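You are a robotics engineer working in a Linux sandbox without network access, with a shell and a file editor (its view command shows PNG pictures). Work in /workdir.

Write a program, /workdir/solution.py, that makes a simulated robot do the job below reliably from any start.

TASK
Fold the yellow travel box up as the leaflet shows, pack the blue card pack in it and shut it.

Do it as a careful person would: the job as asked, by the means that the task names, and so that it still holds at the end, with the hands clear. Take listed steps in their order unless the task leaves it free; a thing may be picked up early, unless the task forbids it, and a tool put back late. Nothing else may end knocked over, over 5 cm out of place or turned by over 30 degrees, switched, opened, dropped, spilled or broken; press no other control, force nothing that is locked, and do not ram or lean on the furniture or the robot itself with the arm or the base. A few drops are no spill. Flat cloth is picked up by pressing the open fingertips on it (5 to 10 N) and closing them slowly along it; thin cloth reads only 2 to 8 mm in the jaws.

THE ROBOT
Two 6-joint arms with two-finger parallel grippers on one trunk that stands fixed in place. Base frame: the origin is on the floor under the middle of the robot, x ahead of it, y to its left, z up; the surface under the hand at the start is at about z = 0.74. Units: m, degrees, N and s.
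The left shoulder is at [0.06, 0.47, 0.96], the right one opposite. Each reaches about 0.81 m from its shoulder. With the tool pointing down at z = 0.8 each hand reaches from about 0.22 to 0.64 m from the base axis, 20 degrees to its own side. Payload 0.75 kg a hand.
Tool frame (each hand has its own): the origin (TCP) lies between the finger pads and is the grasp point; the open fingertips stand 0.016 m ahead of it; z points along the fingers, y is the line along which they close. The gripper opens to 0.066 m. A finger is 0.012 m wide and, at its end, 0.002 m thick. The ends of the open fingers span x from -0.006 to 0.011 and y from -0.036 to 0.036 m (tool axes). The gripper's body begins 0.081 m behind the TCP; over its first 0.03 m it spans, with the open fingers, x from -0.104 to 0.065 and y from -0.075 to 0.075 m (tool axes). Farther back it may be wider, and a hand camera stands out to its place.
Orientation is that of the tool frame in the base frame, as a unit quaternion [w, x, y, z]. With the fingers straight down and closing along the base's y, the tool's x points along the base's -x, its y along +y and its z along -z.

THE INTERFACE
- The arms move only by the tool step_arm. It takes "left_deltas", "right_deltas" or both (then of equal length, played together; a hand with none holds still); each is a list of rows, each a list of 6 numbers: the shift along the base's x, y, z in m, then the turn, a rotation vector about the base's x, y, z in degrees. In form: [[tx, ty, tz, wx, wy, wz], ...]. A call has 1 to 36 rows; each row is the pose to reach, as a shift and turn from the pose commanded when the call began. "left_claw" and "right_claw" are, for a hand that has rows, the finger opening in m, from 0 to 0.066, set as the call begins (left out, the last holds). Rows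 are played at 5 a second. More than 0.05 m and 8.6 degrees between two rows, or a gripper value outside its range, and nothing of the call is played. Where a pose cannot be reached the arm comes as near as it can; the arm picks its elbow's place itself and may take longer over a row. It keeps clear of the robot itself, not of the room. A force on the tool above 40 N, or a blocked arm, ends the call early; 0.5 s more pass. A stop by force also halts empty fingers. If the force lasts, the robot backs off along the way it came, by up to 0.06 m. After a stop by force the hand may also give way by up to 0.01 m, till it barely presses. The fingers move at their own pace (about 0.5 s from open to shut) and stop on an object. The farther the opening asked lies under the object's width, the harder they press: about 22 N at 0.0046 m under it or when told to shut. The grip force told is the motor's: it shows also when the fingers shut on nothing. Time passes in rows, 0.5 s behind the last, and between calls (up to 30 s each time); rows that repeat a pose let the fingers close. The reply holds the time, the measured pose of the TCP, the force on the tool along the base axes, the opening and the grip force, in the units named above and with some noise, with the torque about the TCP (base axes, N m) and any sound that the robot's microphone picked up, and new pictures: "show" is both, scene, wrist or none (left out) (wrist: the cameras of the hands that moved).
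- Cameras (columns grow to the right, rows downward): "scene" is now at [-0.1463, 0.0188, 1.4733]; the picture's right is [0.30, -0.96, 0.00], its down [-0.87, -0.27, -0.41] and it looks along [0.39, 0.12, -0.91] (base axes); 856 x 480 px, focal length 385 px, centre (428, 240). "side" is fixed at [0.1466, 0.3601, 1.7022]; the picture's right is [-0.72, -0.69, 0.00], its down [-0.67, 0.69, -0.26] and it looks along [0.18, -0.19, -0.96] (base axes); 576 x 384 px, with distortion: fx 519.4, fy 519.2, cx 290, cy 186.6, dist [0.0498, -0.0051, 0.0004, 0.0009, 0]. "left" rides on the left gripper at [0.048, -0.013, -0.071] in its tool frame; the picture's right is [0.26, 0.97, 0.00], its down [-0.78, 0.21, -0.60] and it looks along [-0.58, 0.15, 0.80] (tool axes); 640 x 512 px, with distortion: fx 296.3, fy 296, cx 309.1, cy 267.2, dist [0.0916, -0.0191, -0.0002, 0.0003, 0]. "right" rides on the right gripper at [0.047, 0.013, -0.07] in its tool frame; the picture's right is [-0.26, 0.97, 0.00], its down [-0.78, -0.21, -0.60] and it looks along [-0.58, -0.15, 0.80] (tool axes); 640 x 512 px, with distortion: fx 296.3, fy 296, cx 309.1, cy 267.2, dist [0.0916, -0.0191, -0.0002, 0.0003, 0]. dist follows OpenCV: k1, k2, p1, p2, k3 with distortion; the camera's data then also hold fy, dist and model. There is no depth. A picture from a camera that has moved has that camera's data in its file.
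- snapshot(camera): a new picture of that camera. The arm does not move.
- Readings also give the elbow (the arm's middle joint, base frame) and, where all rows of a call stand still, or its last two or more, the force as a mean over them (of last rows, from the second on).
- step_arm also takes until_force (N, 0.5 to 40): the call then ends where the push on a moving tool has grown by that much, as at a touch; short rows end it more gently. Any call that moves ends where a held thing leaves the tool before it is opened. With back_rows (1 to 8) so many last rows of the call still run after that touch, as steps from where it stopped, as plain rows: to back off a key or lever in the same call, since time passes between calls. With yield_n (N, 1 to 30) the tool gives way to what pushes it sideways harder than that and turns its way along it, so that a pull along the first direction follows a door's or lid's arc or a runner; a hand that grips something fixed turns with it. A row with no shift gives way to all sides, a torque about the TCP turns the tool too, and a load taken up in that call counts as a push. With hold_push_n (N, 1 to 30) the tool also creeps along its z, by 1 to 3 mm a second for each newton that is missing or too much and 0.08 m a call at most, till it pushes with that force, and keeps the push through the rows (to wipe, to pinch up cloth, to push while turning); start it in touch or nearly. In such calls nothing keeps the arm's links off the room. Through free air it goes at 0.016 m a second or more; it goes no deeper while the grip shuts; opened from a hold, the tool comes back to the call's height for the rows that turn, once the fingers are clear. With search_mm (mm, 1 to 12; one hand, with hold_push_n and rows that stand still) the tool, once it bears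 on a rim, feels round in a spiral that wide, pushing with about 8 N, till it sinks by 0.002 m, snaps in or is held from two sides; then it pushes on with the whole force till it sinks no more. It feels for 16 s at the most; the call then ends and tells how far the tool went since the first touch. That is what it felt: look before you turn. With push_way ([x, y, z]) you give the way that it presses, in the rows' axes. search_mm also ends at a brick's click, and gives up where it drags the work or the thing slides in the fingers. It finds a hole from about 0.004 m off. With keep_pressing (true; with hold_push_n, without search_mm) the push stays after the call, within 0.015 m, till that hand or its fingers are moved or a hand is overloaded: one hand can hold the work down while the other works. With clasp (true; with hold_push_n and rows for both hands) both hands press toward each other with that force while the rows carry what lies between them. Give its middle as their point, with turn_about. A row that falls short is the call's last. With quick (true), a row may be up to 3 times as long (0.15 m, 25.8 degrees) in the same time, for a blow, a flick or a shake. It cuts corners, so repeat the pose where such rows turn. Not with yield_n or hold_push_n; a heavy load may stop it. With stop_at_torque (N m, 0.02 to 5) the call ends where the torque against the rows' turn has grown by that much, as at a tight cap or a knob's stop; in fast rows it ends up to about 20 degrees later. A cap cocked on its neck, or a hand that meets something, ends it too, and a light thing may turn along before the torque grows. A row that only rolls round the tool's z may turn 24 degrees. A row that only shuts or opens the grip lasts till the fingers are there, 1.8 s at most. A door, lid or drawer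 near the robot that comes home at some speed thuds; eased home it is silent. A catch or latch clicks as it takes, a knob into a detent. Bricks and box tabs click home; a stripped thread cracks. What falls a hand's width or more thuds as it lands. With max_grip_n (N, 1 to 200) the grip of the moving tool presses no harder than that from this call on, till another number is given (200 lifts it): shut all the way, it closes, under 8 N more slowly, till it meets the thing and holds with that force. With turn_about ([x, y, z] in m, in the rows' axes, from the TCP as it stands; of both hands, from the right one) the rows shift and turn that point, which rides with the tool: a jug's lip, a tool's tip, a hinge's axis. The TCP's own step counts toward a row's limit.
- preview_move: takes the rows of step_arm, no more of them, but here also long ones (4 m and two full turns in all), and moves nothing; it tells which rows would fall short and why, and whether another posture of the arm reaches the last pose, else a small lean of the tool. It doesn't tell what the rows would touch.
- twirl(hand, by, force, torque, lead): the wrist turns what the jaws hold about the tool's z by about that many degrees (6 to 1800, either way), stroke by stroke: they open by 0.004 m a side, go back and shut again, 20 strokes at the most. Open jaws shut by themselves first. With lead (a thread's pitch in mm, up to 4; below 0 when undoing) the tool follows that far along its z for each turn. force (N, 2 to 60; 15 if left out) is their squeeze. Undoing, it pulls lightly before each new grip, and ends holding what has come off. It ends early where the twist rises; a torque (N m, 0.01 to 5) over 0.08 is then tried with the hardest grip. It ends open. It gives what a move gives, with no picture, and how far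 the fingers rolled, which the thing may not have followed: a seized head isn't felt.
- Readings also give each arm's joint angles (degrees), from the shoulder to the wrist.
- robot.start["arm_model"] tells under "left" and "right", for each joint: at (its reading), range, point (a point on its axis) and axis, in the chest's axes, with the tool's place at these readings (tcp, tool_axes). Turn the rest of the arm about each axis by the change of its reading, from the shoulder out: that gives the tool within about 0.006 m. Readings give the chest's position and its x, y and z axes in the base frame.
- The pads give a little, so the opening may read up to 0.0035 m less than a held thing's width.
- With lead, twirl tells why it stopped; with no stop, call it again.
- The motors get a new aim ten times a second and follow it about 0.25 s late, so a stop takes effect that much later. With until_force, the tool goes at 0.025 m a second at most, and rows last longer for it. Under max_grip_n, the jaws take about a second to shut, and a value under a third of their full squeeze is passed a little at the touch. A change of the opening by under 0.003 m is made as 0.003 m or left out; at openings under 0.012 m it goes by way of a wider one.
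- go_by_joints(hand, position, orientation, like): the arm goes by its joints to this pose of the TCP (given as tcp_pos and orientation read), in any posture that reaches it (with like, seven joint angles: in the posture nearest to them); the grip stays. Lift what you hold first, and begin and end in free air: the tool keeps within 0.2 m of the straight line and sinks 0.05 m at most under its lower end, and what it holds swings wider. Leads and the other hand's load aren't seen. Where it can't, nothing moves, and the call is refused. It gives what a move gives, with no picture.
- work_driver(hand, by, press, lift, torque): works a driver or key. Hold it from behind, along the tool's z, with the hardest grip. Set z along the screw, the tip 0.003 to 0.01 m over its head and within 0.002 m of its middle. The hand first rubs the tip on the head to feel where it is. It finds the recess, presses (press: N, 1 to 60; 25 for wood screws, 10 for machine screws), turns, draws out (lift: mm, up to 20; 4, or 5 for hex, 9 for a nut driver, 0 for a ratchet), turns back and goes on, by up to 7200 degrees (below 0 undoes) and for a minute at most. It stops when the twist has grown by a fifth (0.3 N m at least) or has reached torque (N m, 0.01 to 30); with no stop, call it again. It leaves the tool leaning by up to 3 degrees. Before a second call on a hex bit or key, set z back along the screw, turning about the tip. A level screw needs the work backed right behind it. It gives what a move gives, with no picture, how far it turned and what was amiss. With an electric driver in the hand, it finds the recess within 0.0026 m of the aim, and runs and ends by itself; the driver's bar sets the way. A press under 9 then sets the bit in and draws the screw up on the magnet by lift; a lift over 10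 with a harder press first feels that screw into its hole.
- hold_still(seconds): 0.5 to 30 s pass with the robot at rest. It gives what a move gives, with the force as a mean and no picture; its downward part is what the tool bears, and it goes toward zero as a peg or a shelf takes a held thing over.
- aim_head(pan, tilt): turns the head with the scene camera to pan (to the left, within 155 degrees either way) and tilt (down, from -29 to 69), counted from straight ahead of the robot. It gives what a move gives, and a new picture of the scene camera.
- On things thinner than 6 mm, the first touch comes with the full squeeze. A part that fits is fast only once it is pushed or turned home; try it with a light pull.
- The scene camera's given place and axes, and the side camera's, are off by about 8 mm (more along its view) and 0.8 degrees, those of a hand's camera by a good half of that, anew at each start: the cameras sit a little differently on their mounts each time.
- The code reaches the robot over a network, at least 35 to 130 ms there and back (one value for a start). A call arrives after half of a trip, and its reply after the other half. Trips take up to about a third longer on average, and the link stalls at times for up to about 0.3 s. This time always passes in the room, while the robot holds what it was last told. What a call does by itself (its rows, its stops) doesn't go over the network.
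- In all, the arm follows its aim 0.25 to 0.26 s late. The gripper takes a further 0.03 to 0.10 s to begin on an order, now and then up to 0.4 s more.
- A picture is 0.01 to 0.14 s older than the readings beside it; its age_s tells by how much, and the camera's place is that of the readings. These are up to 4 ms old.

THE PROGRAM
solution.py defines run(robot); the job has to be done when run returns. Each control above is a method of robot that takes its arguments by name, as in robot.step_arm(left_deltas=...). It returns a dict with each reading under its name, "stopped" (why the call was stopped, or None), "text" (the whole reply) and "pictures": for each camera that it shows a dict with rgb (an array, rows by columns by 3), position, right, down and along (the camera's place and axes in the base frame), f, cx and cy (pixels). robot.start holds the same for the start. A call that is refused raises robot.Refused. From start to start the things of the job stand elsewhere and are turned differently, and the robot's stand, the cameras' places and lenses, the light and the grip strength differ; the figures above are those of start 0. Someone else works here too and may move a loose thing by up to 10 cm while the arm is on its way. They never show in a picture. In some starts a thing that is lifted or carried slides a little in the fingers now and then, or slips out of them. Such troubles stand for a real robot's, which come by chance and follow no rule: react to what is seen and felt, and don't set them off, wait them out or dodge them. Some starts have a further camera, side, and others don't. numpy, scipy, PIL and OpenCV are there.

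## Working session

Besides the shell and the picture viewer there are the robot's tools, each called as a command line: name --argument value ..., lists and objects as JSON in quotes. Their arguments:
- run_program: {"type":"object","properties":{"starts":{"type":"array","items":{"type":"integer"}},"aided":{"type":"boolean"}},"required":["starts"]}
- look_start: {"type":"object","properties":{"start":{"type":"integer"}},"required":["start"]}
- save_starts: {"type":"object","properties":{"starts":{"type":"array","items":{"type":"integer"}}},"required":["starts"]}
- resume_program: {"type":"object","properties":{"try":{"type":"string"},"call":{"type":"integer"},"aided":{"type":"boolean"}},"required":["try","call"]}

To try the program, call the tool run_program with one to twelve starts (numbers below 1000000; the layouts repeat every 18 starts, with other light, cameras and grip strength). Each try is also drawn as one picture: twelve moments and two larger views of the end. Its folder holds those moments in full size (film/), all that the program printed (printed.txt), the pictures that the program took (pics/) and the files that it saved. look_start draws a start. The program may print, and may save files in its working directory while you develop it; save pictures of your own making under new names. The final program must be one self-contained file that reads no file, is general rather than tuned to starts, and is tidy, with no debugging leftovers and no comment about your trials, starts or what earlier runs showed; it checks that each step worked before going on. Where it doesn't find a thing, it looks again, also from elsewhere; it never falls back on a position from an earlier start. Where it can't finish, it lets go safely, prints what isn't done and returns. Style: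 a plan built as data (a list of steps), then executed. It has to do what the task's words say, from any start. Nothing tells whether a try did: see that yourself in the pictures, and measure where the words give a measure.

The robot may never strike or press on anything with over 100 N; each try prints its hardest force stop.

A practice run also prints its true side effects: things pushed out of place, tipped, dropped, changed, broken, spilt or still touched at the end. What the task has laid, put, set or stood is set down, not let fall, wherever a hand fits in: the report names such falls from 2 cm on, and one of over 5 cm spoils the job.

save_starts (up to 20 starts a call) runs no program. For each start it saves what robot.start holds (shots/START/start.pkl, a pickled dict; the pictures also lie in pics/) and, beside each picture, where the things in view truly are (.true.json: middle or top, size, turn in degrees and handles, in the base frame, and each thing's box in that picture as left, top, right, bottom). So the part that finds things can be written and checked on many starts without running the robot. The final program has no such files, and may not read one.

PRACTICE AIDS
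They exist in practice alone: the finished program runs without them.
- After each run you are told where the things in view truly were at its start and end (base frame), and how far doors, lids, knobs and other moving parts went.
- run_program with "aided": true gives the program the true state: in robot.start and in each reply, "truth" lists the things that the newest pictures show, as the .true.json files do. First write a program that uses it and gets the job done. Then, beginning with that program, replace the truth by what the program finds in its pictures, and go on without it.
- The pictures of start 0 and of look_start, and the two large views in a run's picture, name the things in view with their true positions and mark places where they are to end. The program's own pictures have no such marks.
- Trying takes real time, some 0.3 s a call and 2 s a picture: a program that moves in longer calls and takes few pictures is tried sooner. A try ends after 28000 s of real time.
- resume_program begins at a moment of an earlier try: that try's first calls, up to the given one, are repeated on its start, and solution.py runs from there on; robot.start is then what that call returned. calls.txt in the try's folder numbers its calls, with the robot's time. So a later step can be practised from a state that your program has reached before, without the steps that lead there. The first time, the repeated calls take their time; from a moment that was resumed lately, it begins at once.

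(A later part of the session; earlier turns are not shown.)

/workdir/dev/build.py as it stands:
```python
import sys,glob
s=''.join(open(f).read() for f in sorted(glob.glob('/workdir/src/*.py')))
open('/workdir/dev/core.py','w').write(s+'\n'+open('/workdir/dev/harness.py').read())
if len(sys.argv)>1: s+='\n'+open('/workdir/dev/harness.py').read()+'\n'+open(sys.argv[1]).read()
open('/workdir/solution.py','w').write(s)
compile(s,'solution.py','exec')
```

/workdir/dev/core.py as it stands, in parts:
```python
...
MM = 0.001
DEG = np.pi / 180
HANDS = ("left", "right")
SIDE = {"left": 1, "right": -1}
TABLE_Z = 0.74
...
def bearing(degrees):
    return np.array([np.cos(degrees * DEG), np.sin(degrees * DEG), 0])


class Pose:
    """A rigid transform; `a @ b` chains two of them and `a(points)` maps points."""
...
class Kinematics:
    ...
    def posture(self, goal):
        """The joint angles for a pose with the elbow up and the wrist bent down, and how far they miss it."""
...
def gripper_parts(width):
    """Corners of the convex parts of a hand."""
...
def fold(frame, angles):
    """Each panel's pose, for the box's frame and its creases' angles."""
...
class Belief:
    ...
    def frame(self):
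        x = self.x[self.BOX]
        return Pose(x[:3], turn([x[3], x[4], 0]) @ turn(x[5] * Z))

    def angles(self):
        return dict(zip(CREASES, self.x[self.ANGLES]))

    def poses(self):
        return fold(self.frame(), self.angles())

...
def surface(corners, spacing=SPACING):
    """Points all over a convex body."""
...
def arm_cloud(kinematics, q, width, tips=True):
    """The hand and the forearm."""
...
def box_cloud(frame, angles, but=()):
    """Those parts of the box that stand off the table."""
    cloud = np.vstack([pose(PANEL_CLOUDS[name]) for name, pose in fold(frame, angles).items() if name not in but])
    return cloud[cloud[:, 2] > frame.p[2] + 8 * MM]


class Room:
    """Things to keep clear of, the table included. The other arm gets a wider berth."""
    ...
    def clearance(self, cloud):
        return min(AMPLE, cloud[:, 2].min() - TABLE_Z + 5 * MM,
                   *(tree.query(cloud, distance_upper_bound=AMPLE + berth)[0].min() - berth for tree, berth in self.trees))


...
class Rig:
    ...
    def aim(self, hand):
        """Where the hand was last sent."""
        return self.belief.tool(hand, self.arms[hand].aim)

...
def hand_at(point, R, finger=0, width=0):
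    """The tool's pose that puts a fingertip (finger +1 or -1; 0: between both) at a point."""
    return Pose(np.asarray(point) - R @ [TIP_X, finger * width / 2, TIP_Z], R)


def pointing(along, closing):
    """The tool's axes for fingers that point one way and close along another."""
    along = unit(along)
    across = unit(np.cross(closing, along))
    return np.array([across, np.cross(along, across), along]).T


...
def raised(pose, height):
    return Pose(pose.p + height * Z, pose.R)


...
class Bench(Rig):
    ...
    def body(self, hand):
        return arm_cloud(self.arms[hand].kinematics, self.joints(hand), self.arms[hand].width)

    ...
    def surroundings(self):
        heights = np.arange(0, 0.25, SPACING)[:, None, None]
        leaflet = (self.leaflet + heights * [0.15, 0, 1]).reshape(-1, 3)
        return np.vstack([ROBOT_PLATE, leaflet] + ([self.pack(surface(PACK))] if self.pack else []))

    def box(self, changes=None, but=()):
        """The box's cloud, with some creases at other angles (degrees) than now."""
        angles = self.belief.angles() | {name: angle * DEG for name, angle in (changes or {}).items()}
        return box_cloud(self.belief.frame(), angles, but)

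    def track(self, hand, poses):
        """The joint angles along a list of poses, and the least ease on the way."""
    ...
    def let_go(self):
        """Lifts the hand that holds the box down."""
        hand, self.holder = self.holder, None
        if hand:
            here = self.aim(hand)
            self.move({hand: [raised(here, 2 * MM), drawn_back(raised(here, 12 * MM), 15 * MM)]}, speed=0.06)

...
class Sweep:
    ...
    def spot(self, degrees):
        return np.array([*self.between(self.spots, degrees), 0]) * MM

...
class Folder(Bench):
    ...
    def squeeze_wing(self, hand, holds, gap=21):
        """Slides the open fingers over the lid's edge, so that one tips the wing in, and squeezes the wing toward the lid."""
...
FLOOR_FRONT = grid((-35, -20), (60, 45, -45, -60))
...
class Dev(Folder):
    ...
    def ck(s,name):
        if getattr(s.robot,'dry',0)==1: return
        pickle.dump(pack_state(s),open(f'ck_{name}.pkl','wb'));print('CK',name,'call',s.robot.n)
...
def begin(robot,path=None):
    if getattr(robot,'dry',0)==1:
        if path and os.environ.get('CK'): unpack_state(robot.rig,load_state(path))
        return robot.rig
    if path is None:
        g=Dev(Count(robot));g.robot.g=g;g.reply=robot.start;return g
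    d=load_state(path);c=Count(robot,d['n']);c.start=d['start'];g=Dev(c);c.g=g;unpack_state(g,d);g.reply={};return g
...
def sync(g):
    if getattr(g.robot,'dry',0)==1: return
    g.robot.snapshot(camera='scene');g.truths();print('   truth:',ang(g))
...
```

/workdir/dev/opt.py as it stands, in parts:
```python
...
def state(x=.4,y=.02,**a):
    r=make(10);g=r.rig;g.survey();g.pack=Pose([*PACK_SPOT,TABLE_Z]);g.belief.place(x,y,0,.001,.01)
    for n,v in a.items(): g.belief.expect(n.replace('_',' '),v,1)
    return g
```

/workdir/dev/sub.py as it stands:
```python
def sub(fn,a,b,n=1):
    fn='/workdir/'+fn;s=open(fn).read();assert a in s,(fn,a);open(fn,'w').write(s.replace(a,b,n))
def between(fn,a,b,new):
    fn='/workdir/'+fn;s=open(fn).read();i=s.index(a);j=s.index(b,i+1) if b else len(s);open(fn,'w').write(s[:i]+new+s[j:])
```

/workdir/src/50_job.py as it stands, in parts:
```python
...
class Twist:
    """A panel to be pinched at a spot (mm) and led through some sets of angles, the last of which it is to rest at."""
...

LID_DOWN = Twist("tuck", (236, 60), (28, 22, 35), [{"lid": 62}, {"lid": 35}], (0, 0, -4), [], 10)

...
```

```bash
cd /workdir && cat src/30_vision.py src/35_things.py
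```

```text
# ---------------------------------------------------------------- seeing

class View:
    """One picture with its lens, and the readings of the arms when it was taken."""

    def __init__(self, camera, picture, joints, widths):
        self.camera, self.joints, self.widths = camera, joints, widths
        self.rgb = picture["rgb"]
        self.focal = np.array([picture["f"], picture.get("fy", picture["f"])])
        self.centre = np.array([picture["cx"], picture["cy"]])
        self.dist = np.array(picture.get("dist", np.zeros(5)), float)
        axes = np.array([picture["right"], picture["down"], picture["along"]]).T
        self.stated = Pose(picture["position"], turn(rotvec(axes)))
        smooth = cv2.GaussianBlur(self.rgb.astype(np.float32), (0, 0), 0.7)
        red, green, blue = np.moveaxis(smooth, -1, 0)
        self.bright = smooth.max(-1)
        self.light = np.log(red + green + 20)
        self.yellow = (green - blue) / (green + blue + 10)
        self.blue = (blue - red) / (blue + red + 10)

    def project(self, pose, points):
        local = pose.inverse()(points)
        flat = local[..., :2] / np.maximum(local[..., 2:], 1e-3)
        square = np.minimum((flat ** 2).sum(-1, keepdims=True), 3)
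        return flat * (1 + self.dist[0] * square + self.dist[1] * square ** 2) * self.focal + self.centre

    def rays(self, pose, pixels):
        bent = (np.asarray(pixels) - self.centre) / self.focal
        flat = bent
        for _ in range(5):
            square = np.minimum((flat ** 2).sum(-1, keepdims=True), 3)
            flat = bent / (1 + self.dist[0] * square + self.dist[1] * square ** 2)
        return unit(np.concatenate([flat, np.ones_like(flat[..., :1])], -1) @ pose.R.T)

    def inside(self, pixels, margin=3):
        return ((pixels > margin) & (pixels < np.array(self.rgb.shape[1::-1]) - 1 - margin)).all(-1)

    def across(self, pose, points, tangents):
        """Where lines show: pixels, the picture's normals, and the pixels that they move per metre."""
        pixels = self.project(pose, points)
        slopes = np.stack([self.project(pose, points + 1e-5 * axis) - pixels for axis in (X, Y, Z)], -1) / 1e-5
        along = np.einsum("nij,nj->ni", slopes, tangents)
        normals = unit(along[:, ::-1] * [1, -1] + 1e-9)
        return pixels, normals, np.einsum("ni,nij->nj", normals, slopes)


def sample(image, pixels):
    return map_coordinates(image, [pixels[..., 1], pixels[..., 0]], order=1, mode="nearest")


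def find_steps(profiles, reach, usable=True):
    """The strongest fall in each profile (half-pixel samples, centred): its offset in pixels and its size."""
    falls = (profiles[:, :-6] - profiles[:, 6:]) * usable
    offsets = (np.arange(falls.shape[1]) - (falls.shape[1] - 1) / 2) / 2
    best = (falls * (np.abs(offsets) <= reach[:, None]) / (1 + (offsets / reach[:, None]) ** 2 / 2)).argmax(1)
    rows = np.arange(len(best))
    window = profiles[rows[:, None], best[:, None] + np.arange(7)]
    share = np.clip((window - window[:, -1:]) / (window[:, :1] - window[:, -1:] + 1e-9), 0, 1)
    return offsets[best] + (share.sum(1) - 3.5) / 2, falls[rows, best]


def blocked(hulls, origin, rays):
    """Which rays meet one of the convex bodies, each given by its planes."""
    hit = np.zeros(rays.shape[:-1], bool)
    for planes in hulls:
        room, speed = -(planes[:, :3] @ origin + planes[:, 3]), rays @ planes[:, :3].T
        length = room / np.where(np.abs(speed) < 1e-9, 1e-9, speed)
        enter = np.where(speed < 0, length, 0).max(-1)
        hit |= (enter < np.where(speed >= 0, length, np.inf).min(-1)) & (enter > 0)
    return hit


def hull(corners, margin):
    return ConvexHull(corners).equations - [0, 0, 0, margin]


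class Belief:
    """What is known of the box and of the robot's own errors, kept as an extended Kalman filter."""
    OFFSETS = {"left": slice(0, 6), "right": slice(6, 12)}
    MOUNT = {"left": slice(12, 18), "right": slice(18, 24), "scene": slice(24, 30)}
    BOX = slice(30, 36)
    ANGLES = slice(36, 36 + len(CREASES))
    SLOP = slice(ANGLES.stop, ANGLES.stop + 6)

    def __init__(self, kinematics):
        self.kinematics = kinematics
        self.x = np.zeros(self.SLOP.stop)
        self.x[self.BOX][2] = TABLE_Z + CARD / 2
        spread = np.zeros_like(self.x)
        for hand in HANDS:
            spread[self.OFFSETS[hand]] = np.array([1, 1, 1, 2.5, 2.5, 2.5]) * DEG
            spread[self.MOUNT[hand]] = [5 * MM] * 3 + [0.4 * DEG] * 3
        spread[self.MOUNT["scene"]] = [8 * MM, 8 * MM, 12 * MM] + [0.8 * DEG] * 3
        spread[self.BOX] = [0, 0, 1 * MM, 0, 0, 0]
        self.P = np.diag(spread ** 2 + 1e-12)

    def frame(self):
        x = self.x[self.BOX]
        return Pose(x[:3], turn([x[3], x[4], 0]) @ turn(x[5] * Z))

    def angles(self):
        return dict(zip(CREASES, self.x[self.ANGLES]))

    def poses(self):
        return fold(self.frame(), self.angles())

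    def angle(self, name):
        """A crease's angle and its uncertainty, in degrees."""
        k = self.ANGLES.start + CREASES.index(name)
        return self.x[k] / DEG, np.sqrt(self.P[k, k]) / DEG

    def forget(self, k, value, spread):
        self.x[k] = value
        self.P[k, :] = self.P[:, k] = 0
        self.P[k, k] = spread ** 2 + 1e-12

    def expect(self, name, degrees, spread):
        self.forget(self.ANGLES.start + CREASES.index(name), degrees * DEG, spread * DEG)

    def place(self, x, y, yaw, spread, turned):
        for k, value, doubt in ((0, x, spread), (1, y, spread), (5, yaw, turned)):
            self.forget(self.BOX.start + k, value, doubt)

    def doubt(self, spread, turned):
        """The box may have slid and turned by so much."""
        for k, doubt in ((0, spread), (1, spread), (5, turned)):
            self.P[self.BOX.start + k, self.BOX.start + k] += doubt ** 2

    def tool(self, hand, joints):
        return self.kinematics[hand].pose(joints + self.x[self.OFFSETS[hand]])

    def camera(self, view):
        """The camera's true pose, and the screw (spin, shift at the origin) by which each state moves it."""
        screws, pose = np.zeros((len(self.x), 6)), view.stated
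        if view.camera in HANDS:
            arm, joints = self.kinematics[view.camera], view.joints[view.camera]
            tool, axes, points = arm.forward(joints + self.x[self.OFFSETS[view.camera]])
            pose = tool @ arm.pose(joints).inverse() @ pose
            screws[self.OFFSETS[view.camera]] = np.hstack([axes, np.cross(points, axes)])
        for part in (self.MOUNT[view.camera], self.SLOP):
            pose = pose @ Pose(self.x[part][:3], turn(self.x[part][3:]))
            screws[part] = np.block([[np.zeros((3, 3)), pose.R.T], [pose.R.T, np.cross(pose.p, pose.R.T)]])
        return pose, screws

    def robot_hulls(self, view):
        hulls = []
        for hand in HANDS:
            joints = view.joints[hand] + self.x[self.OFFSETS[hand]]
            tool, _, points = self.kinematics[hand].forward(joints)
            parts = gripper_parts(view.widths[hand])
            if hand == view.camera:
                hulls += [hull(tool(part), 1 * MM) for part in parts[:4]]
                continue
            hulls += [hull(tool(part), 5 * MM) for part in parts]
            cube = block((-40, 40), (-40, 40), (-40, 40))
            hulls += [hull(np.vstack([cube + points[a], cube + points[b]]), 0) for a, b in ((1, 2), (2, 4))]
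        if view.camera == "scene":
            hulls.append(hull(block((-300, 175), (-620, 620), (815, 835)), 3 * MM))
        return hulls

    def search(self, view, pixels, normals, J, P, scale):
        """Pixels along each normal, as far out as the edge may lie."""
        spread = np.sqrt(np.maximum(((J @ P) * J).sum(1), 0))
        reach = np.clip(scale * spread + 2, 2, 40)
        span = np.ceil(reach.max()) + 2
        return pixels[:, None] + normals[:, None] * np.arange(-span, span + 0.1, 0.5)[:, None], reach

    def box_edges(self, view, P, scale):
        """How far the box's edges show from where they are expected, and how that hangs on the state."""
        camera, screws = self.camera(view)
        poses = self.poses()
        R = np.array([poses[name].R for name in NAMES])[BLANK.panel]
        origins = np.array([poses[name].p for name in NAMES])[BLANK.panel]
        points = np.einsum("nij,nj->ni", R, BLANK.point) + origins
        outward, up = np.einsum("nij,nj->ni", R, BLANK.normal), R[:, :, 2]
        sight = unit(camera.p - points)
        facing, edge_on = (sight * up).sum(1), (sight * outward).sum(1)
        points = points + up * (-np.sign(facing * edge_on) * CARD / 2 * ~BLANK.hinged)[:, None]
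        pixels, normals, pull = view.across(camera, points, np.cross(up, outward))
        flip = np.sign((pull * outward).sum(1))[:, None]
        normals, pull = normals * flip, pull * flip
        keep = np.flatnonzero(view.inside(pixels, 6) & (camera.inverse()(points)[:, 2] > 0.03))
        rays = view.rays(camera, pixels[keep, None] + normals[keep, None] * np.array([-4, -2.5, 2.5, 4])[:, None])
        label, reach = BLANK.cast(poses, camera.p, rays)
        own = BLANK.panel[keep, None]
        far = np.linalg.norm(points[keep] - camera.p, axis=1)
        clear = (label[:, :2] == own).all(1) & (label[:, 2] == label[:, 3]) & (label[:, 2] != own[:, 0])
        clear &= ~blocked(self.robot_hulls(view), camera.p, rays[:, [0, 3]]).any(1)
        bare = label[:, 2] < 0
        behind = np.array([poses[name].R[:, 2] for name in NAMES])[label[:, 2]]
        creased = BLANK.hinged[keep] & (np.abs((behind * up[keep]).sum(1)) < 0.85)
        clear &= bare | creased | (~BLANK.hinged[keep] & (reach[:, 2] > far + 6 * MM))
        keep, bare = keep[clear], bare[clear]
        if not len(keep):
            return np.zeros((0, len(self.x))), np.zeros(0), np.zeros(0), np.zeros(0, bool), pixels[keep]
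        points, pixels, normals, pull = points[keep], pixels[keep], normals[keep], pull[keep]

        J = -np.hstack([np.cross(points, pull), pull]) @ screws.T
        J[:, self.BOX] = np.hstack([pull, np.cross(points - poses["floor"].p, pull)])
        for k, name in enumerate(CREASES):
            moved = np.isin(BLANK.panel[keep], [j for j, other in enumerate(NAMES) if name in carried_by(other)])
            axis, pivot = poses[name].R @ PANELS[name].axis, poses[name](PANELS[name].pivot)
            J[:, self.ANGLES.start + k] = moved * (np.cross(axis, points - pivot) * pull).sum(1)

        line, reach = self.search(view, pixels, normals, J, P, scale)
        yellow, light, bright = (sample(image, line) for image in (view.yellow, view.light, view.bright))
        seen = view.inside(line, 1)
        card = seen[:, :-6] & seen[:, 6:] & (yellow[:, :-6] > 0.3)
        miss, fall = find_steps(yellow, reach, card & (bright[:, 6:] > 25))
        found = fall > 0.13
        if not bare.all():
            both = card & (yellow[:, 6:] > 0.3)
            darker, down = find_steps(light, reach, both)
            lighter, rise = find_steps(-light, reach, both)
            miss = np.where(bare, miss, np.where(down > rise, darker, lighter))
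            found = np.where(bare, found, np.maximum(down, rise) > 0.07)
        noise = np.where(bare, 1.0, 2.0)
        return J, miss, noise, found, pixels + normals * miss[:, None]

    def finger_edges(self, view, P, scale):
        """The same for the outline of the camera's own open fingers."""
        camera, screws = self.camera(view)
        tool = self.tool(view.camera, view.joints[view.camera])
        width, lines = view.widths[view.camera], []
        for sign in (1, -1):
            ends = [[finger_corner(back, side, face, sign, width) for back in (1 * MM, 36 * MM)]
                    for side, face in ((-1, 0), (1, 1))]
            ends.append([finger_corner(0, side, 0, sign, width) for side in (-1, 1)])
            middle = finger_corner(20 * MM, 1, 0, sign, width)
            for (a, b), count in zip(ends, (18, 18, 8)):
                lines += [(a + share * (b - a), b - a, middle) for share in np.linspace(0.1, 0.9, count)]
        points, tangents, middles = np.moveaxis(np.array(lines), 1, 0)
        points = tool(points)
        pixels, normals, pull = view.across(camera, points, unit(tangents) @ tool.R.T)
        flip = np.sign(((pixels - view.project(camera, tool(middles))) * normals).sum(1))[:, None]
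        normals, pull = normals * flip, pull * flip
        J = np.zeros((len(points), len(self.x)))
        mount = self.MOUNT[view.camera]
        J[:, mount] = -np.hstack([np.cross(points, pull), pull]) @ screws[mount].T
        line, reach = self.search(view, pixels, normals, J, P, scale)
        bright = sample(view.bright, line)
        miss, rise = find_steps(-bright, reach, bright[:, :-6] < 90)
        return J, miss, np.full(len(miss), 0.7), rise > 22, pixels + normals * miss[:, None]

    def fit(self, view, edges):
        """Takes in one picture. Tells for each edge point in view whether it shows where it is now expected."""
        slop = [0.6 * MM] * 3 + [0.15 * DEG] * 3 if view.camera in HANDS else [0.1 * MM] * 3 + [0.01 * DEG] * 3
        for k, spread in zip(range(self.SLOP.start, self.SLOP.stop), slop):
            self.forget(k, 0, spread)
        start, prior = self.x.copy(), self.P
        P = prior
        for narrow in (1, 0.6, 0.35, 0.2, 0.1, 0.03, 0, 0):
            J, miss, noise, found, pixels = edges(view, narrow ** 2 * prior + P * (narrow < 1), 2.5)
            target = miss + J @ (self.x - start)
            width = noise + narrow * np.sqrt(np.maximum(((J @ prior) * J).sum(1), 0))
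            left = miss
            for _ in range(6):
                weight = found / (1 + (left / width) ** 2) ** 2 / (8 * noise ** 2)
                P = np.linalg.solve(np.eye(len(start)) + prior @ J.T @ (J * weight[:, None]), prior)
                step = P @ J.T @ (weight * target)
                left = target - J @ step
                width = np.maximum(noise, 0.8 * width)
            self.x = start + step
        self.P = (P + P.T) / 2
        agree = found & (np.abs(left) < 1.5 * noise)
        view.matched = pixels[agree]
        return agree


def table_map(view, pose, height, cell):
    """The picture's pixel for each cell of a level grid, and the grid."""
    xs, ys = np.meshgrid(np.arange(-0.1, 1.0, cell), np.arange(-0.7, 0.8, cell), indexing="ij")
    grid = np.stack([xs, ys, np.full_like(xs, height)], -1)
    pixels = view.project(pose, grid)
    return pixels, grid, view.inside(pixels) & (pose.inverse()(grid)[..., 2] > 0.05)


def find_blank(belief, view):
    """The flat blank's place and heading, and how well its shape fits there (up to 1)."""
    cell = 4 * MM
    pixels, grid, seen = table_map(view, belief.camera(view)[0], TABLE_Z, cell)
    bright = sample(view.bright, pixels)
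    lit = seen & (bright > 0.45 * np.percentile(bright[seen], 90))
    evidence = (lit * np.clip((sample(view.yellow, pixels) - 0.33) / 0.08, -1, 1)).astype(np.float32)
    near = np.stack(np.meshgrid(*[np.arange(-72, 73) * cell] * 2, indexing="ij"), -1)
    best = (-np.inf,)
    for yaw in np.arange(-180, 180, 3) * DEG:
        shape = (BLANK.label(near @ turn(yaw * Z)[:2, :2]) >= 0).astype(np.float32)
        rim = cv2.dilate(shape, np.ones((9, 9))) - shape
        score = cv2.filter2D(evidence, -1, shape - rim, borderType=cv2.BORDER_CONSTANT) / (shape + rim).sum()
        at = np.unravel_index(score.argmax(), score.shape)
        best = max(best, (score[at], *grid[at][:2], yaw))
    return best


PACK = block((-37, 37), (-27, 27), (0, 24))


def blue_patches(view):
    """The pixels of the largest blue patches, by ever stricter measures of blue."""
    for least in (0.03, 0.16, 0.3):
        blue = cv2.morphologyEx(np.uint8((view.blue > least) & (view.bright > 25)), cv2.MORPH_OPEN, np.ones((3, 3)))
        _, labels, stats, _ = cv2.connectedComponentsWithStats(blue)
        for k in 1 + np.argsort(-stats[1:, cv2.CC_STAT_AREA])[:8]:
            if np.percentile(view.blue[labels == k], 90) > 0.2:
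                yield np.argwhere(labels == k)[:, ::-1]


def find_pack(belief, view):
    """The pose of the pack's underside on the table, and how well its shape fits there (up to 1)."""
    camera = belief.camera(view)[0]
    best = (0, None)
    for patch in blue_patches(view):
        middle = patch.mean(0)
        ray = view.rays(camera, middle)
        place = camera.p + ray * (TABLE_Z + 0.02 - camera.p[2]) / min(ray[2], -0.1)
        size = 0.07 * view.focal[0] / np.linalg.norm(place - camera.p)
        if not 0.15 < len(patch) / size ** 2 < 2 or not 0.1 < place[0] < 0.8 or abs(place[1]) > 0.6:
            continue
        zoom = 60 / size
        pixels = middle + np.stack(np.meshgrid(*[np.arange(-80, 80) / zoom] * 2), -1)
        tone = sample(view.blue, pixels)
        evidence = np.clip((tone - np.median(tone) - 0.2) / 0.1, -1, 1)
        _, labels = cv2.connectedComponents(np.uint8(evidence > 0))
        cells = np.argwhere(labels == 1 + np.bincount(labels.ravel(), minlength=2)[1:].argmax())
        if len(cells) < 500:
            continue
        cv2.fillConvexPoly(evidence, cv2.convexHull(np.int32(cells[:, ::-1])), 1)
        evidence *= view.inside(pixels) & ~blocked(belief.robot_hulls(view), camera.p, view.rays(camera, pixels))
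        outside = np.maximum(evidence, 0).sum()

        def misfit(x):
            corners = view.project(camera, Pose([*x[:2], TABLE_Z], turn(x[2] * 20 * Z))(PACK))
            outline = cv2.convexHull(np.int32(16 * (corners - pixels[0, 0]) * zoom))
            shape = cv2.fillConvexPoly(np.zeros((160, 160), np.uint8), outline, 255, cv2.LINE_AA, 4)
            return -(shape * evidence).sum() / 255 / max(outside, 0.7 * shape.sum() / 255)

        for yaw in np.arange(-60, 91, 30) * DEG:
            first = np.array([*place[:2], yaw / 20])
            fit = minimize(misfit, first, method="Nelder-Mead", options={
                "initial_simplex": first + np.vstack([np.zeros(3), 6 * MM * np.eye(3)]), "xatol": 1e-4})
            if -fit.fun > best[0]:
                best = (-fit.fun, Pose([*fit.x[:2], TABLE_Z], turn(np.arctan(np.tan(fit.x[2] * 20)) * Z)))
    return best


def find_leaflet(belief, view):
    """Points along the foot of the white leaflet that stands beyond the blank."""
    pixels, grid, seen = table_map(view, belief.camera(view)[0], TABLE_Z, 4 * MM)
    blue, bright, yellow = (sample(image, pixels) for image in (view.blue, view.bright, view.yellow))
    table = seen & (yellow < 0.3) & (np.linalg.norm(grid - belief.frame()([0.1, 0, 0]), axis=-1) < 0.2)
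    tone, light = np.median(blue[table]), np.median(bright[table])
    white = seen & (np.abs(blue - tone - 0.25) < 0.14) & (bright > 0.85 * light)
    white &= grid[..., 0] > belief.frame().p[0] + 0.15
    count, labels = cv2.connectedComponents(cv2.morphologyEx(np.uint8(white), cv2.MORPH_OPEN, np.ones((2, 2))))
    white &= (np.bincount(labels.ravel()) > 150)[labels] & (labels > 0)
    columns = np.flatnonzero(white.any(0))
    return grid[white.argmax(0)[columns], columns]
```

```bash
cd /workdir && cat dev/harness.py dev/dry.py dev/w1.py dev/f5.py dev/opt.py dev/p.sh
```

```text
# ---- development harness
import pickle,os,time,glob
np.set_printoptions(precision=2,suppress=True,linewidth=170)
def overlay(belief,view,gamma=.75):
    im=(255*(view.rgb/255.)**gamma).astype(np.uint8).copy();cam=belief.camera(view)[0];poses=belief.poses()
    P=np.array([poses[NAMES[k]](p) for k,p in zip(BLANK.panel,BLANK.point)]);px=view.project(cam,P)
    ok=view.inside(px)&(cam.inverse()(P)[:,2]>.02);lab,reach=BLANK.cast(poses,cam.p,unit(P-cam.p));ok&=reach>np.linalg.norm(P-cam.p,axis=1)-.004
    for q in px[ok]: im[int(q[1]+.5),int(q[0]+.5)]=(255,0,0)
    for q in getattr(view,'matched',[]):
        if view.inside(q): im[int(q[1]+.5),int(q[0]+.5)]=(0,0,255)
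    return im
def sheet(ims,fn,cols=3):
    h=max(i.shape[0] for i in ims);w=max(i.shape[1] for i in ims);W=np.zeros((h*((len(ims)+cols-1)//cols),w*cols,3),np.uint8)
    for k,i in enumerate(ims): W[k//cols*h:k//cols*h+i.shape[0],k%cols*w:k%cols*w+i.shape[1]]=i
    cv2.imwrite(fn,W[...,::-1])
LOG=[]
class Count:
    """counts calls like calls.txt does"""
    def __init__(s,robot,n=0): s._r=robot;s.n=n;s.start=robot.start;s.truth={}
    def __getattr__(s,k):
        if k in('dry','g'): return None
        f=getattr(s._r,k)
        def call(**kw):
            s.n+=1;r=f(**kw)
            if 'left_tcp_pos' in r and getattr(s,'g',None):
                [a.read(r) for a in s.g.arms.values()];LOG.append((s.n,k,{h:(a.kinematics.solve(a.command,a.joints)[0],a.joints,a.force,np.array(r[h+'_moment']),a.aim) for h,a in s.g.arms.items()}));pickle.dump(LOG,open('log.pkl','wb'))
            for key,val in r.items():
                if key not in s.start and key not in('pictures','truth','stopped','text','taken') and 'mean' not in key and 'allow' not in key and 'heard' not in key: print('  KEY',s.n,key,val)
            if r.get('pictures'): s.truth={t['name'].replace('yellow travel box ','').replace(' wall','').replace(' lid',''):t for t in r.get('truth',[])}
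            for line in r.get('text','').splitlines():
                if re.search('sound|hear|click|thud|micro|crack',line): print('  SOUND',s.n,line[:150])
            return r
        return call
def ang(g,names=None):
    T=g.robot.truth;b=T.get('yellow travel box')
    short=lambda n:''.join(w[0] for w in n.split()) if ' ' in n else n
    return (f"box {b['centre']} {b['yaw']+90:.0f} t{b['tilt']} " if b else '')+' '.join(f"{short(n)}={t['now']:.0f}" for n,t in sorted(T.items()) if 'now' in t and (abs(t['now'])>=.5 if names is None else n in names))
def checkpoint(g,name,extra=None):
    r=g.robot;g.robot=None;rep=g.reply;g.reply=None
    pickle.dump((r.n,{h:{k:(v if not isinstance(v,Pose) else (v.p,v.R)) for k,v in a.__dict__.items() if k!='kinematics'} for h,a in g.arms.items()},g.belief.x,g.belief.P,getattr(g,'start0',None) or {k:v for k,v in r.start.items() if k!='pictures'},extra),open(f'ck_{name}.pkl','wb'));g.robot=r;g.reply=rep
    print('CHECKPOINT',name,'call',r.n)
def restore(robot,path):
    n,arms,x,P,st,extra=pickle.load(open(path,'rb'))
    c=Count(robot,n);c.start=st;g=Rig(c);c.g=g;g.start0=st;g.belief.x,g.belief.P=x,P
    for h,d in arms.items():
        for k,v in d.items(): setattr(g.arms[h],k,Pose(*v) if isinstance(v,tuple) else v)
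    g.reply=robot.start;g.extra=extra
    return g
SHOTS=[]
def shot(g,cam,tag='',crop=True):
    v=g.view(cam);im=(255*(v.rgb/255.)**.75).astype(np.uint8)
    if cam=='scene':
        c=v.project(v.stated,g.belief.frame()([0.03,0,.04])).astype(int);x0=np.clip(c[0]-100,0,im.shape[1]-200);y0=np.clip(c[1]-80,0,im.shape[0]-160)
        im=cv2.resize(im[y0:y0+160,x0:x0+200],(480,384),interpolation=cv2.INTER_CUBIC)
    else: im=cv2.resize(im[::-1,::-1],(480,384),interpolation=cv2.INTER_AREA)
    im=im.copy();cv2.putText(im,f'{len(SHOTS)} {cam} {tag}',(5,16),0,.55,(255,255,255),1);SHOTS.append(im);sheet(SHOTS,'sheet.png',4)
    print(f'[{len(SHOTS)-1}] {tag}:',ang(g));return v
def tip(g,h,finger=0):
    return (g.belief.frame().inverse()@g.tool(h))([TIP_X,finger*g.arms[h].width/2,TIP_Z])*1e3
def B(g,p,R,finger=0,width=0): return g.belief.frame()@hand_at(np.array(p)*MM,R,finger,width)
def calib(robot):
    g=Rig(Count(robot));g.robot.g=g;b=g.belief
    for h in HANDS: g.jump(h,Pose([.33,.3*SIDE[h],1.0],attitude(-30*SIDE[h])))
    g.take(g.robot.aim_head(pan=5,tilt=55));v=g.view('scene',g.reply)
    sc,x,y,yaw=find_blank(b,v);b.place(x,y,yaw,20*MM,2*DEG);b.fit(v,b.box_edges)
    for h in HANDS:
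        s=SIDE[h]
        for k,(p,R) in enumerate([((0,60*s,130),attitude(-20*s,10,120*s)),((-20,110*s,70),attitude(-90*s,30,100*s)),((30,120*s,60),attitude(0,35,90*s))]):
            g.move({h:[B(g,p,R)]},speed=.2,spin=40,show='wrist');v=g.view(h,g.reply)
            if k==0: b.fit(v,b.finger_edges)
            n=b.fit(v,b.box_edges)
        g.move({h:[B(g,(0,220*s,120),attitude(-40*s,30,90*s))]},speed=.2,spin=40)
    return g
def F(g,f): return g.belief.frame().R@np.array(f,float)
def low(g,p,R,width=0,fingers=(1,-1)):
    "pose with the lowest tip corner at box point p (mm)"
    c=np.array([finger_corner(0,s,0,f,width) for s in(-1,1) for f in fingers])@R.T;k=c[c[:,2]<c[:,2].min()+1e-4].mean(0)
    return g.belief.frame()@Pose(np.array(p)*MM-k,R)
def lowtip(g,h):
    T=g.belief.frame().inverse()@g.tool(h);c=T(np.array([finger_corner(0,s,0,f,g.arms[h].width) for s in(-1,1) for f in (1,-1)]));return c[c[:,2]<c[:,2].min()+1e-3].mean(0)*1e3
def look(g,h,tag=''):
    b=g.belief;b.doubt(2*MM,1*DEG);v=shot(g,h,tag);n=b.fit(v,b.box_edges);return n
def zoom(g,h,finger,tag=''):
    v=g.view(h,g.reply if g.reply.get('pictures',{}).get(h) else None);b=g.belief
    c=v.project(b.camera(v)[0],g.tool(h)([TIP_X,finger*g.arms[h].width/2,TIP_Z])).astype(int);a=(255*(v.rgb/255.)**.6).astype(np.uint8)
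    im=cv2.resize(cv2.getRectSubPix(a,(125,100),(float(c[0]),float(c[1])))[::-1,::-1],(300,240),interpolation=cv2.INTER_CUBIC).copy()
    cv2.putText(im,tag,(5,16),0,.55,(255,255,255),1);SHOTS.append(im);sheet(SHOTS,'sheet.png',5)
# ---- job harness
VIEWS=[]
def pack_state(g):
    enc=lambda v:('POSE',v.p,v.R) if isinstance(v,Pose) else v
    return dict(n=g.robot.n,arms={h:{k:enc(v) for k,v in a.__dict__.items() if k!='kinematics'} for h,a in g.arms.items()},x=g.belief.x.copy(),P=g.belief.P.copy(),
      own={k:enc(v) for k,v in g.__dict__.items() if k not in('robot','arms','belief','reply')},start={k:v for k,v in g.robot.start.items() if k not in('pictures','truth')})
def unpack_state(g,d):
    dec=lambda v:Pose(*v[1:]) if isinstance(v,tuple) and len(v)==3 and isinstance(v[0],str) and v[0]=='POSE' else v
    g.belief.x,g.belief.P=d['x'].copy(),d['P'].copy()
    for h,a in d['arms'].items():
        for k,v in a.items(): setattr(g.arms[h],k,dec(v))
    for k,v in d['own'].items(): setattr(g,k,dec(v))
class Dev(Folder):
    verbose=True;active='left'
    def view(s,camera,reply=None):
        reply=reply or s.robot.snapshot(camera=camera);v=super().view(camera,reply)
        if getattr(s.robot,'dry',0)!=1:
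            os.makedirs('views',exist_ok=True);pickle.dump(dict(camera=camera,picture=reply['pictures'][camera],state=pack_state(s),truth=s.robot.truth),open(f'views/{s.robot.n:03d}_{camera}.pkl','wb'))
        return v
    def ck(s,name):
        if getattr(s.robot,'dry',0)==1: return
        pickle.dump(pack_state(s),open(f'ck_{name}.pkl','wb'));print('CK',name,'call',s.robot.n)
    def choose(s,hand,*a,**k):
        r=super().choose(hand,*a,**k)
        if s.verbose:
            t=''
            if isinstance(r,Pose):
                z=-r.R[:,2];t='tip %s lean %.0f to %.0f cube %.0f'%((r([TIP_X,0,TIP_Z])*1e3).round(),np.arccos(min(1,z[2]))/DEG,np.arctan2(z[1],z[0])/DEG,np.arctan2(r.R[1,0],r.R[0,0])/DEG)
            if isinstance(r,tuple) and isinstance(r[0],np.ndarray):
                z=-r[0][:,2];t='lean %.0f to %.0f cube %.0f %s'%(np.arccos(min(1,z[2]))/DEG,np.arctan2(z[1],z[0])/DEG,np.arctan2(r[0][1,0],r[0][0,0])/DEG,r[1])
            elif isinstance(r,tuple) and isinstance(r[0],Pose) and isinstance(r[1],list): t='along %s x %s'%(r[0].R[:,2],r[0].R[:,0])
            elif isinstance(r,tuple) and isinstance(r[0],Pose):
                r0=r[0];z=-r0.R[:,2];t='tip %s lean %.0f to %.0f cube %.0f %s'%((r0([TIP_X,0,TIP_Z])*1e3).round(),np.arccos(min(1,z[2]))/DEG,np.arctan2(z[1],z[0])/DEG,np.arctan2(r0.R[1,0],r0.R[0,0])/DEG,'stays'*r[1])
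            elif isinstance(r,tuple) and isinstance(r[0],tuple): t=r[0]
            elif isinstance(r,tuple): t=[x for x in r if isinstance(x,(int,float))]
            print('  chose',hand,'clear %.0f cost %.1f ease %.0f'%(s.chosen[0]*1e3,s.chosen[1]*1e3,s.chosen[2]),t)
        return r
    def truths(s):
        "true angles into the belief"
        for n in CREASES:
            t=s.robot.truth.get(TRUE.get(n,n))
            if t: s.belief.expect(n,t['now'],1.5)
    def note(s,tag,cam=None):
        if getattr(s.robot,'dry',0)==1: return
        h=other(s.holder) if s.holder else s.active;v=s.view(cam or h);a=s.arms[h];f=s.belief.frame().R.T@a.force
        print(f'[{len(SHOTS)}] {tag}: tip',lowtip(s,h).round(1),'f',f.round(),'w %.0f'%(a.width*1e3),ang(s),'| bel %.0f %.0f %.0f seen %d %.2f'%(*s.belief.frame().p[:2]*1e3,s.belief.x[35]/DEG,*getattr(s,'seen',(0,0))))
        im=(255*(v.rgb/255.)**.7).astype(np.uint8)
        if v.camera=='scene':
            c=v.project(v.stated,s.belief.frame()([0.02,0,.06])).astype(int);x0=np.clip(c[0]-100,0,im.shape[1]-200);y0=np.clip(c[1]-80,0,im.shape[0]-160);im=cv2.resize(im[y0:y0+160,x0:x0+200],(400,320),interpolation=cv2.INTER_CUBIC)
        else: im=cv2.resize(im[::-1,::-1],(400,320),interpolation=cv2.INTER_AREA)
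        im=im.copy();cv2.putText(im,f'{len(SHOTS)} {tag}',(5,16),0,.55,(255,255,255),1);SHOTS.append(im);sheet(SHOTS,'sheet.png',4)
TRUE={'tuck':'tuck flap'}
def begin(robot,path=None):
    if getattr(robot,'dry',0)==1:
        if path and os.environ.get('CK'): unpack_state(robot.rig,load_state(path))
        return robot.rig
    if path is None:
        g=Dev(Count(robot));g.robot.g=g;g.reply=robot.start;return g
    d=load_state(path);c=Count(robot,d['n']);c.start=d['start'];g=Dev(c);c.g=g;unpack_state(g,d);g.reply={};return g
def load_view(fn):
    d=pickle.load(open(fn,'rb'))
    class R: start=d['state']['start'];n=0;truth=d['truth'];dry=1
    g=Dev(R);unpack_state(g,d['state']);return g,g.view(d['camera'],{'pictures':{d['camera']:d['picture']}})
def tipzoom(fn,finger=1,half=30,scale=6):
    g,v=load_view(fn);h=v.camera;b=g.belief;cam=b.camera(v)[0];T=g.tool(h);w=g.arms[h].width
    c=v.project(cam,T([TIP_X,finger*w/2,TIP_Z]));a=(255*(v.rgb/255.)**.55).astype(np.uint8)
    im=cv2.resize(cv2.getRectSubPix(a,(2*half,2*half),(float(c[0]),float(c[1])))[::-1,::-1],None,fx=scale,fy=scale,interpolation=cv2.INTER_CUBIC).copy()
    cv2.putText(im,os.path.basename(fn)[:3],(5,16),0,.55,(255,255,255),1);return im


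def true_angle(g,n):
    if getattr(g.robot,'dry',0)==1: return g.belief.angle(n)[0]
    t=g.robot.truth.get(TRUE.get(n,n));return t['now'] if t else g.belief.angle(n)[0]
def until(g,n,least,f,tries=4):
    for k in range(tries):
        f()
        a=true_angle(g,n)
        if a>=least: return
        if getattr(g.robot,'dry',0)!=1: g.truths()
    raise Failed(n+' not up')
def sync(g):
    if getattr(g.robot,'dry',0)==1: return
    g.robot.snapshot(camera='scene');g.truths();print('   truth:',ang(g))
def load_state(path):
    d=pickle.load(open('/workdir/runs/'+path,'rb'));return d.get('state',d)
"""dry run: python3 dev/dry.py devfile layouts..."""
import sys,json;sys.path.insert(0,'/workdir/dev')
from core import *
import core
class DryRobot:
    dry=1;n=0;truth={};rows=0
    def hold_still(s,seconds): s.rows+=5*seconds;return {}
class Dry(Dev):
    def follow(s,rows,grip=None,pause=0,**o):
        for h,w in (grip or {}).items(): s.arms[h].width=w
        n=len(next(iter(rows.values())));s.robot.rows+=n+pause+3;s.robot.n+=1;worst=1
        for k in range(n):
            for h,p in rows.items():
                a=s.arms[h];old=a.kinematics.pose(a.aim);a.aim=a.joints=p[k][0];a.push=p[k][1];g=old.gap(a.kinematics.pose(a.aim))
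                if g[0]>.046 or g[1]>10*DEG: print('   BIG ROW',g)
                if a.aim[4]<8*DEG: s.warn(f'{h} wrist straight')
            if k%2==0 or k==n-1:
                for h in rows:
                    b=s.body(h);c=cKDTree(s.body(other(h))).query(b,distance_upper_bound=.03)[0].min()
                    if c<.012: s.warn(f'hands {c*1e3:.0f}')
                    c=cKDTree(ROBOT_PLATE).query(b,distance_upper_bound=.03)[0].min()
                    if c<.012: s.warn(f'plate {h} {c*1e3:.0f}')
        s.reply={}
    warned=None
    def warn(s,t):
        k=(s.robot.n,t.split()[0])
        if k!=s.warned: print('   WARN call',s.robot.n,t)
        s.warned=k
    def jump(s,h,pose): a=s.arms[h];a.joints=a.kinematics.posture(pose)[0];a.anchor()
    def take(s,r): pass
    def picture(s,c): return None
    def look(s,*a,**k): pass
    def truths(s): pass
    def survey(s):
        for h in HANDS: s.jump(h,parking(h))
    def calibrate_roughly(s):
        f=s.belief.fit;s.belief.fit=lambda *a:None;L=s.leaflet;core.find_leaflet=lambda *a:L;super().calibrate_roughly()
def make(n):
    st=pickle.load(open(f'/workdir/shots/{n}/start.pkl','rb'));r=DryRobot();r.start=st;g=r.rig=Dry(r);b=g.belief
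    d=json.load(open(f'/workdir/shots/{n}/pics/000_scene.true.json'));d=d if isinstance(d,list) else d['things'];T={t['name']:t for t in d}
    t=T['yellow travel box'];b.place(*t['centre'][:2],(t['yaw']+90)*DEG,.001,.01);t=T['blue card pack'];g.pack=Pose([*t['centre'][:2],TABLE_Z],turn((t['yaw']+90)*DEG*Z))
    g.leaflet=FL(b,Rig.view(g,'scene',st));g.reply={}
    def fp(*a):
        p=g.aim('right').p
        return 1,(Pose([*PACK_SPOT,TABLE_Z],g.pack.R) if np.linalg.norm(p[:2]-PACK_SPOT)<.02 else g.pack)
    core.find_pack=fp
    return r
FL=find_leaflet
if __name__=='__main__':
    ns=dict(core.__dict__);exec(open(sys.argv[1]).read(),ns)
    for n in sys.argv[2:]:
        r=make(int(n));t=time.time();print('== layout',n)
        if len(sys.argv)>4: r.rig.verbose=False
        try: ns['run'](r)
        except Failed as e:
            import traceback;print('   FAILED',e,[f.name for f in traceback.extract_tb(e.__traceback__)][1:])
        print('   calls',r.n,'robot time %.0f cpu %.0f'%(r.rows/5,time.time()-t))
from opt import *
base=dict(front=90,back=90,lid=-22)
for h in HANDS:
    for n in ('front ear','back ear','outer','top','inner'): base[f'{h} {n}'.replace(' ','_')]=90
FULL=np.vstack([surface(p,4*MM) for p in gripper_parts(0.0016)])
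def tab(g,hand,name,spot,slants,angles):
    side=SIDE[hand]
    for slant,flip in product(slants,(1,-1)):
        grip=hand_at(np.array([spot[0],spot[1]*side,0])*MM,pointing(bearing(-side*(90+slant)),flip*Z))
        cl=[];poses=[];es=[]
        for W in angles:
            A=g.belief.angles()|{name:W*DEG};P=fold(g.belief.frame(),A)[name]@grip;poses.append(P)
            cloud=box_cloud(g.belief.frame(),A,[name])
            cl.append(cKDTree(cloud).query(P(FULL))[0].min()*1e3);es.append(g.track(hand,poses)[1]/DEG)
        print(name,hand,slant,flip,np.round(cl),np.round(es))
g=state(.41,.035,**base);g.pack=None
for hand in HANDS: tab(g,hand,'tuck',(236,60),(0,15,30),(0,30,60,90,100))
g.belief.expect('tuck',48,1)
for hand in HANDS: tab(g,hand,hand+' wing',(175,103),(30,37,45,52),(0,30,60,75,90,100))
def run(robot):
    g=begin(robot,'053_start10/ck_wings.pkl');sync(g)
    g.squeeze_wing('left',FLOOR_FRONT);sync(g)
    g.squeeze_wing('right',FLOOR_FRONT);sync(g);g.ck('squeezed')
    g.twist('right',LID_DOWN);sync(g);g.ck('lowered')
    g.tuck_in('right');sync(g);g.ck('shut')
"""offline search of attitudes for a sweep"""
import sys;sys.path.insert(0,'/workdir/dev')
from dry import *
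from scipy.optimize import differential_evolution
HAND_BODY = cKDTree(gripper_cloud(0)[gripper_cloud(0)[:, 2] < -50 * MM])
FING=CLOSED_FINGERS[::2]
def score(g,hand,name,spots,angles,x,detail=False,wback=.5,frames=None):
    side=SIDE[hand];moving=[e for e in CREASES if name in carried_by(e)]
    A,Bb=attitude(x[2]*side,x[0],x[1]*side),attitude((x[2]+x[5])*side,x[3],x[4]*side)
    key=(name,tuple(angles));C=g.__dict__.setdefault('cache',{})
    if key not in C:
        st=[fold(g.belief.frame(),g.belief.angles()|{name:a*DEG}) for a in angles]
        C[key]=(st,[np.vstack([p[e](PANEL_CLOUDS[e][::3]) for e in moving]) for p in st],cKDTree(np.vstack([g.box(but=moving),g.surroundings()])))
    st,cards,tree=C[key];poses=[];backs=[];cl=[];own=[];tab=[]
    for k,P in enumerate(st):
        t=k/(len(st)-1);R=g.belief.frame().R@Pose(R=A).toward(Pose(R=Bb),t).R;spot=np.array(spots[0])*(1-t)+np.array(spots[1])*t
        pose=hand_at(P[name](np.array([*spot,0])*MM),R);n=P[name].R[:,2];d=np.full(len(FING),-1.)
        for e in moving:
            l=(P[e].inverse()@pose)(FING);d=np.maximum(d,np.where(BLANK.label(l)==NAMES.index(e),l[:,2],-1))
        backs.append(TIP_Z-FING[d>d.max()-.0005,2].min());pose=Pose(pose.p-(d.max()+CARD/2)*n,R);poses.append(pose)
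        c=pose(gripper_cloud(0));cl.append(min(.025,tree.query(c,distance_upper_bound=.03)[0].min()));tab.append(pose(HAND_BODY.data)[:,2].min()-TABLE_Z)
        own.append(min(.025,HAND_BODY.query(pose.inverse()(cards[k]),distance_upper_bound=.03)[0].min()))
    ease=min(g.track(hand,[Pose(p.p+[dx,dy,0],p.R) for p in poses[::2]+poses[-1:]])[1] for dx,dy in ((.012,.012),(-.012,-.012)))/DEG
    s=min(min(cl),min(own),min(tab))*1e3-wback*np.mean(backs[:3])*1e3-.6*max(0,14-ease)-.02*(abs(x[0]-x[3])+abs(x[1]-x[4])+abs(x[5]))
    if detail: return 's %.1f'%s,np.round(x),'clear',(np.array(cl)*1e3).round(),'own %.0f tab %.0f ease %.0f'%(min(own)*1e3,min(tab)*1e3,ease),'back',(np.array(backs)*1e3).round()
    return -s
def search(g,hand,name,spots,angles,bounds=None,seed=0,**k):
    bounds=bounds or [(10,65),(30,150),(-200,200),(10,65),(30,150),(-70,70)]
    r=differential_evolution(lambda x:score(g,hand,name,spots,angles,x,**k),bounds,popsize=8,maxiter=22,seed=seed,polish=False,tol=0)
    print(hand,name,*score(g,hand,name,spots,angles,np.round(r.x/5)*5,True,**k),flush=True)
def state(x=.4,y=.02,**a):
    r=make(10);g=r.rig;g.survey();g.pack=Pose([*PACK_SPOT,TABLE_Z]);g.belief.place(x,y,0,.001,.01)
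    for n,v in a.items(): g.belief.expect(n.replace('_',' '),v,1)
    return g
#!/bin/bash
# compact print of a run: p.sh NNN [head lines]
cat /workdir/runs/$1_*/printed.txt | sed -E 's/box \[([^,]*), ([^,]*), [^]]*\]/box \1 \2/; s/; the commanded.*//' | cut -c1-${3:-190} | head -${2:-1000}
```

```bash
cd /workdir && cat > dev/w2.py <<'EOF'
from opt import *
base=dict(front=90,back=90,lid=-22,tuck=48,left_wing=86,right_wing=86)
for h in HANDS:
    for n in ('front ear','back ear','outer','top','inner'): base[f'{h} {n}'.replace(' ','_')]=90
FULL=np.vstack([surface(p,4*MM) for p in gripper_parts(0.0016)])
def tab(g,hand,name,crease,spot,slants,angles):
    side=SIDE[hand]
    for slant,flip in product(slants,(1,-1)):
        grip=hand_at(np.array([spot[0],spot[1]*side,0])*MM,pointing(bearing(-side*(90+slant)),flip*Z))
        cl=[];poses=[];es=[];tb=[]
        for W in angles:
            A=g.belief.angles()|{crease:W*DEG};P=fold(g.belief.frame(),A)[name]@grip;poses.append(P)
            cloud=box_cloud(g.belief.frame(),A,[name])
            cl.append(cKDTree(cloud).query(P(FULL))[0].min()*1e3);es.append(g.track(hand,poses)[1]/DEG);tb.append((P(FULL)[:,2].min()-TABLE_Z)*1e3)
        print(name,hand,slant,flip,np.round(cl),np.round(es),np.round(tb))
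g=state(.41,.035,**base);g.pack=None
for hand in HANDS: tab(g,hand,'tuck','lid',(236,60),(0,15,30),(-22,0,20,40,50,62))
EOF
cd dev && python3 w2.py
```

```text
tuck left 0 1 [6. 6. 6. 6. 6. 6.] [23. 23. 23. 23. 23. 23.] [63. 83. 78. 57. 38. 14.]
tuck left 0 -1 [9. 9. 9. 9. 9. 9.] [ 11. -57. -57. -57. -57. -57.] [103. 103.  82.  57.  36.  10.]
tuck left 15 1 [12. 12. 12. 12. 12. 12.] [33. 33. 33. 33. 28. 21.] [ 90. 103.  87.  57.  34.   4.]
tuck left 15 -1 [15. 15. 15. 15. 15. 15.] [ 16. -57. -57. -57. -57. -57.] [124. 118.  91.  58.  32.   0.]
tuck left 30 1 [18. 18. 18. 18. 18. 18.] [33. 32. 25. 14. 12. 12.] [122. 127.  96.  58.  30.  -5.]
tuck left 30 -1 [20. 20. 20. 20. 20. 20.] [ 28. -57. -57. -57. -57. -57.] [147. 134.  99.  59.  29.  -8.]
tuck right 0 1 [9. 9. 9. 9. 9. 9.] [ 14. -57. -57. -57. -57. -57.] [103. 103.  82.  57.  36.  10.]
tuck right 0 -1 [6. 6. 6. 6. 6. 6.] [20. 20. 20. 20. 20. 20.] [63. 83. 78. 57. 38. 14.]
tuck right 15 1 [15. 15. 15. 15. 15. 15.] [ 20. -57. -57. -57. -57. -57.] [124. 118.  91.  58.  32.   0.]
tuck right 15 -1 [12. 12. 12. 12. 12. 12.] [29. 29. 29. 29. 26. 20.] [ 90. 103.  87.  57.  34.   4.]
tuck right 30 1 [19. 19. 19. 19. 19. 19.] [ 27. -57. -57. -57. -57. -57.] [147. 134.  99.  59.  29.  -8.]
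tuck right 30 -1 [18. 18. 18. 18. 18. 18.] [27. 24. 16.  5.  3.  3.] [122. 127.  96.  58.  30.  -5.]
```

```bash
cd /workdir && python3 - <<'EOF'
import sys;sys.path.insert(0,'dev')
from sub import *
sub('src/50_job.py','LID_DOWN = Twist("tuck", (236, 60), (28, 22, 35), [{"lid": 62}, {"lid": 35}], (0, 0, -4), [], 10)','LID_DOWN = Twist("tuck", (236, 60), (18, 12, 25), [{"lid": 52}, {"lid": 28}], (0, 0, -4), [], 10)')
EOF
python3 dev/build.py dev/f5.py && CK=1 python3 dev/dry.py dev/f5.py 10
```

```text
== layout 10
  chose left clear 25 cost 0.0 ease 15 (15, -1)
  chose right clear 15 cost -0.7 ease 6 tip [-20. -45.   1.] lean 0 to -180 cube -0 stays
  chose right clear 25 cost 0.0 ease 20 (15, 1)
  chose left clear 15 cost 3.4 ease 22 tip [-20.  45.   1.] lean 0 to -180 cube 90 
  chose right clear 24 cost 1.0 ease 20 along [-0.21  0.98  0.  ] x [ 0.98  0.21 -0.  ]
   FAILED the left hand has no clear way ['run', 'twist', 'park', 'travel']
   calls 24 robot time 79 cpu 9
```

```bash
cd /workdir && cat > dev/w3.py <<'EOF'
def run(robot):
    g=begin(robot,'053_start10/ck_wings.pkl');sync(g)
    g.squeeze_wing('left',FLOOR_FRONT);sync(g)
    g.squeeze_wing('right',FLOOR_FRONT);sync(g);g.ck('squeezed')
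    g.let_go()
    h='left';here=g.aim(h);arm=g.arms[h]
    for nm,p in (('here',here),('up2',raised(here,.02)),('up4',raised(here,.04)),('up6',raised(here,.06)),('up9',raised(here,.09)),('up13',raised(here,.13)),('side',Pose(here.p+[-.02,.1,.09],here.R))):
        q,miss=arm.kinematics.posture(p);c=arm_cloud(arm.kinematics,q,0)
        print(nm,miss,[round(Room(x).clearance(c)*1e3) for x in (g.surroundings(),g.box(),g.body('right'))],q/DEG)
EOF
CK=1 python3 dev/dry.py dev/w3.py 10
```

```text
== layout 10
  chose left clear 25 cost 0.0 ease 15 (15, -1)
  chose right clear 15 cost -0.7 ease 6 tip [-20. -45.   1.] lean 0 to -180 cube -0 stays
  chose right clear 25 cost 0.0 ease 20 (15, 1)
  chose left clear 15 cost 3.4 ease 22 tip [-20.  45.   1.] lean 0 to -180 cube 90 
here 1.8149147163295045e-06 [25, 2, 25] [ 43.34  46.53  72.24   1.58  68.81 -55.4 ]
up2 1.832239011898335e-06 [25, 1, 25] [ 43.34  44.54  71.83   1.56  71.2  -55.33]
up4 1.8172145255976883e-06 [25, 1, 25] [ 43.34  42.71  71.13   1.53  73.74 -55.26]
up6 1.891868759077814e-06 [25, 14, 25] [ 43.34  41.04  70.13   1.51  76.4  -55.18]
up9 2.017174801812518e-06 [25, 18, 25] [ 43.34  38.88  68.06   1.49  80.64 -55.07]
up13 2.2642721166746843e-06 [25, 25, 25] [ 43.34  36.68  64.12   1.47  86.77 -54.91]
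side 1.0585140767922625e-06 [25, 25, 25] [ 35.67  24.21  93.7    0.48  69.79 -62.6 ]
   calls 24 robot time 79 cpu 6
```

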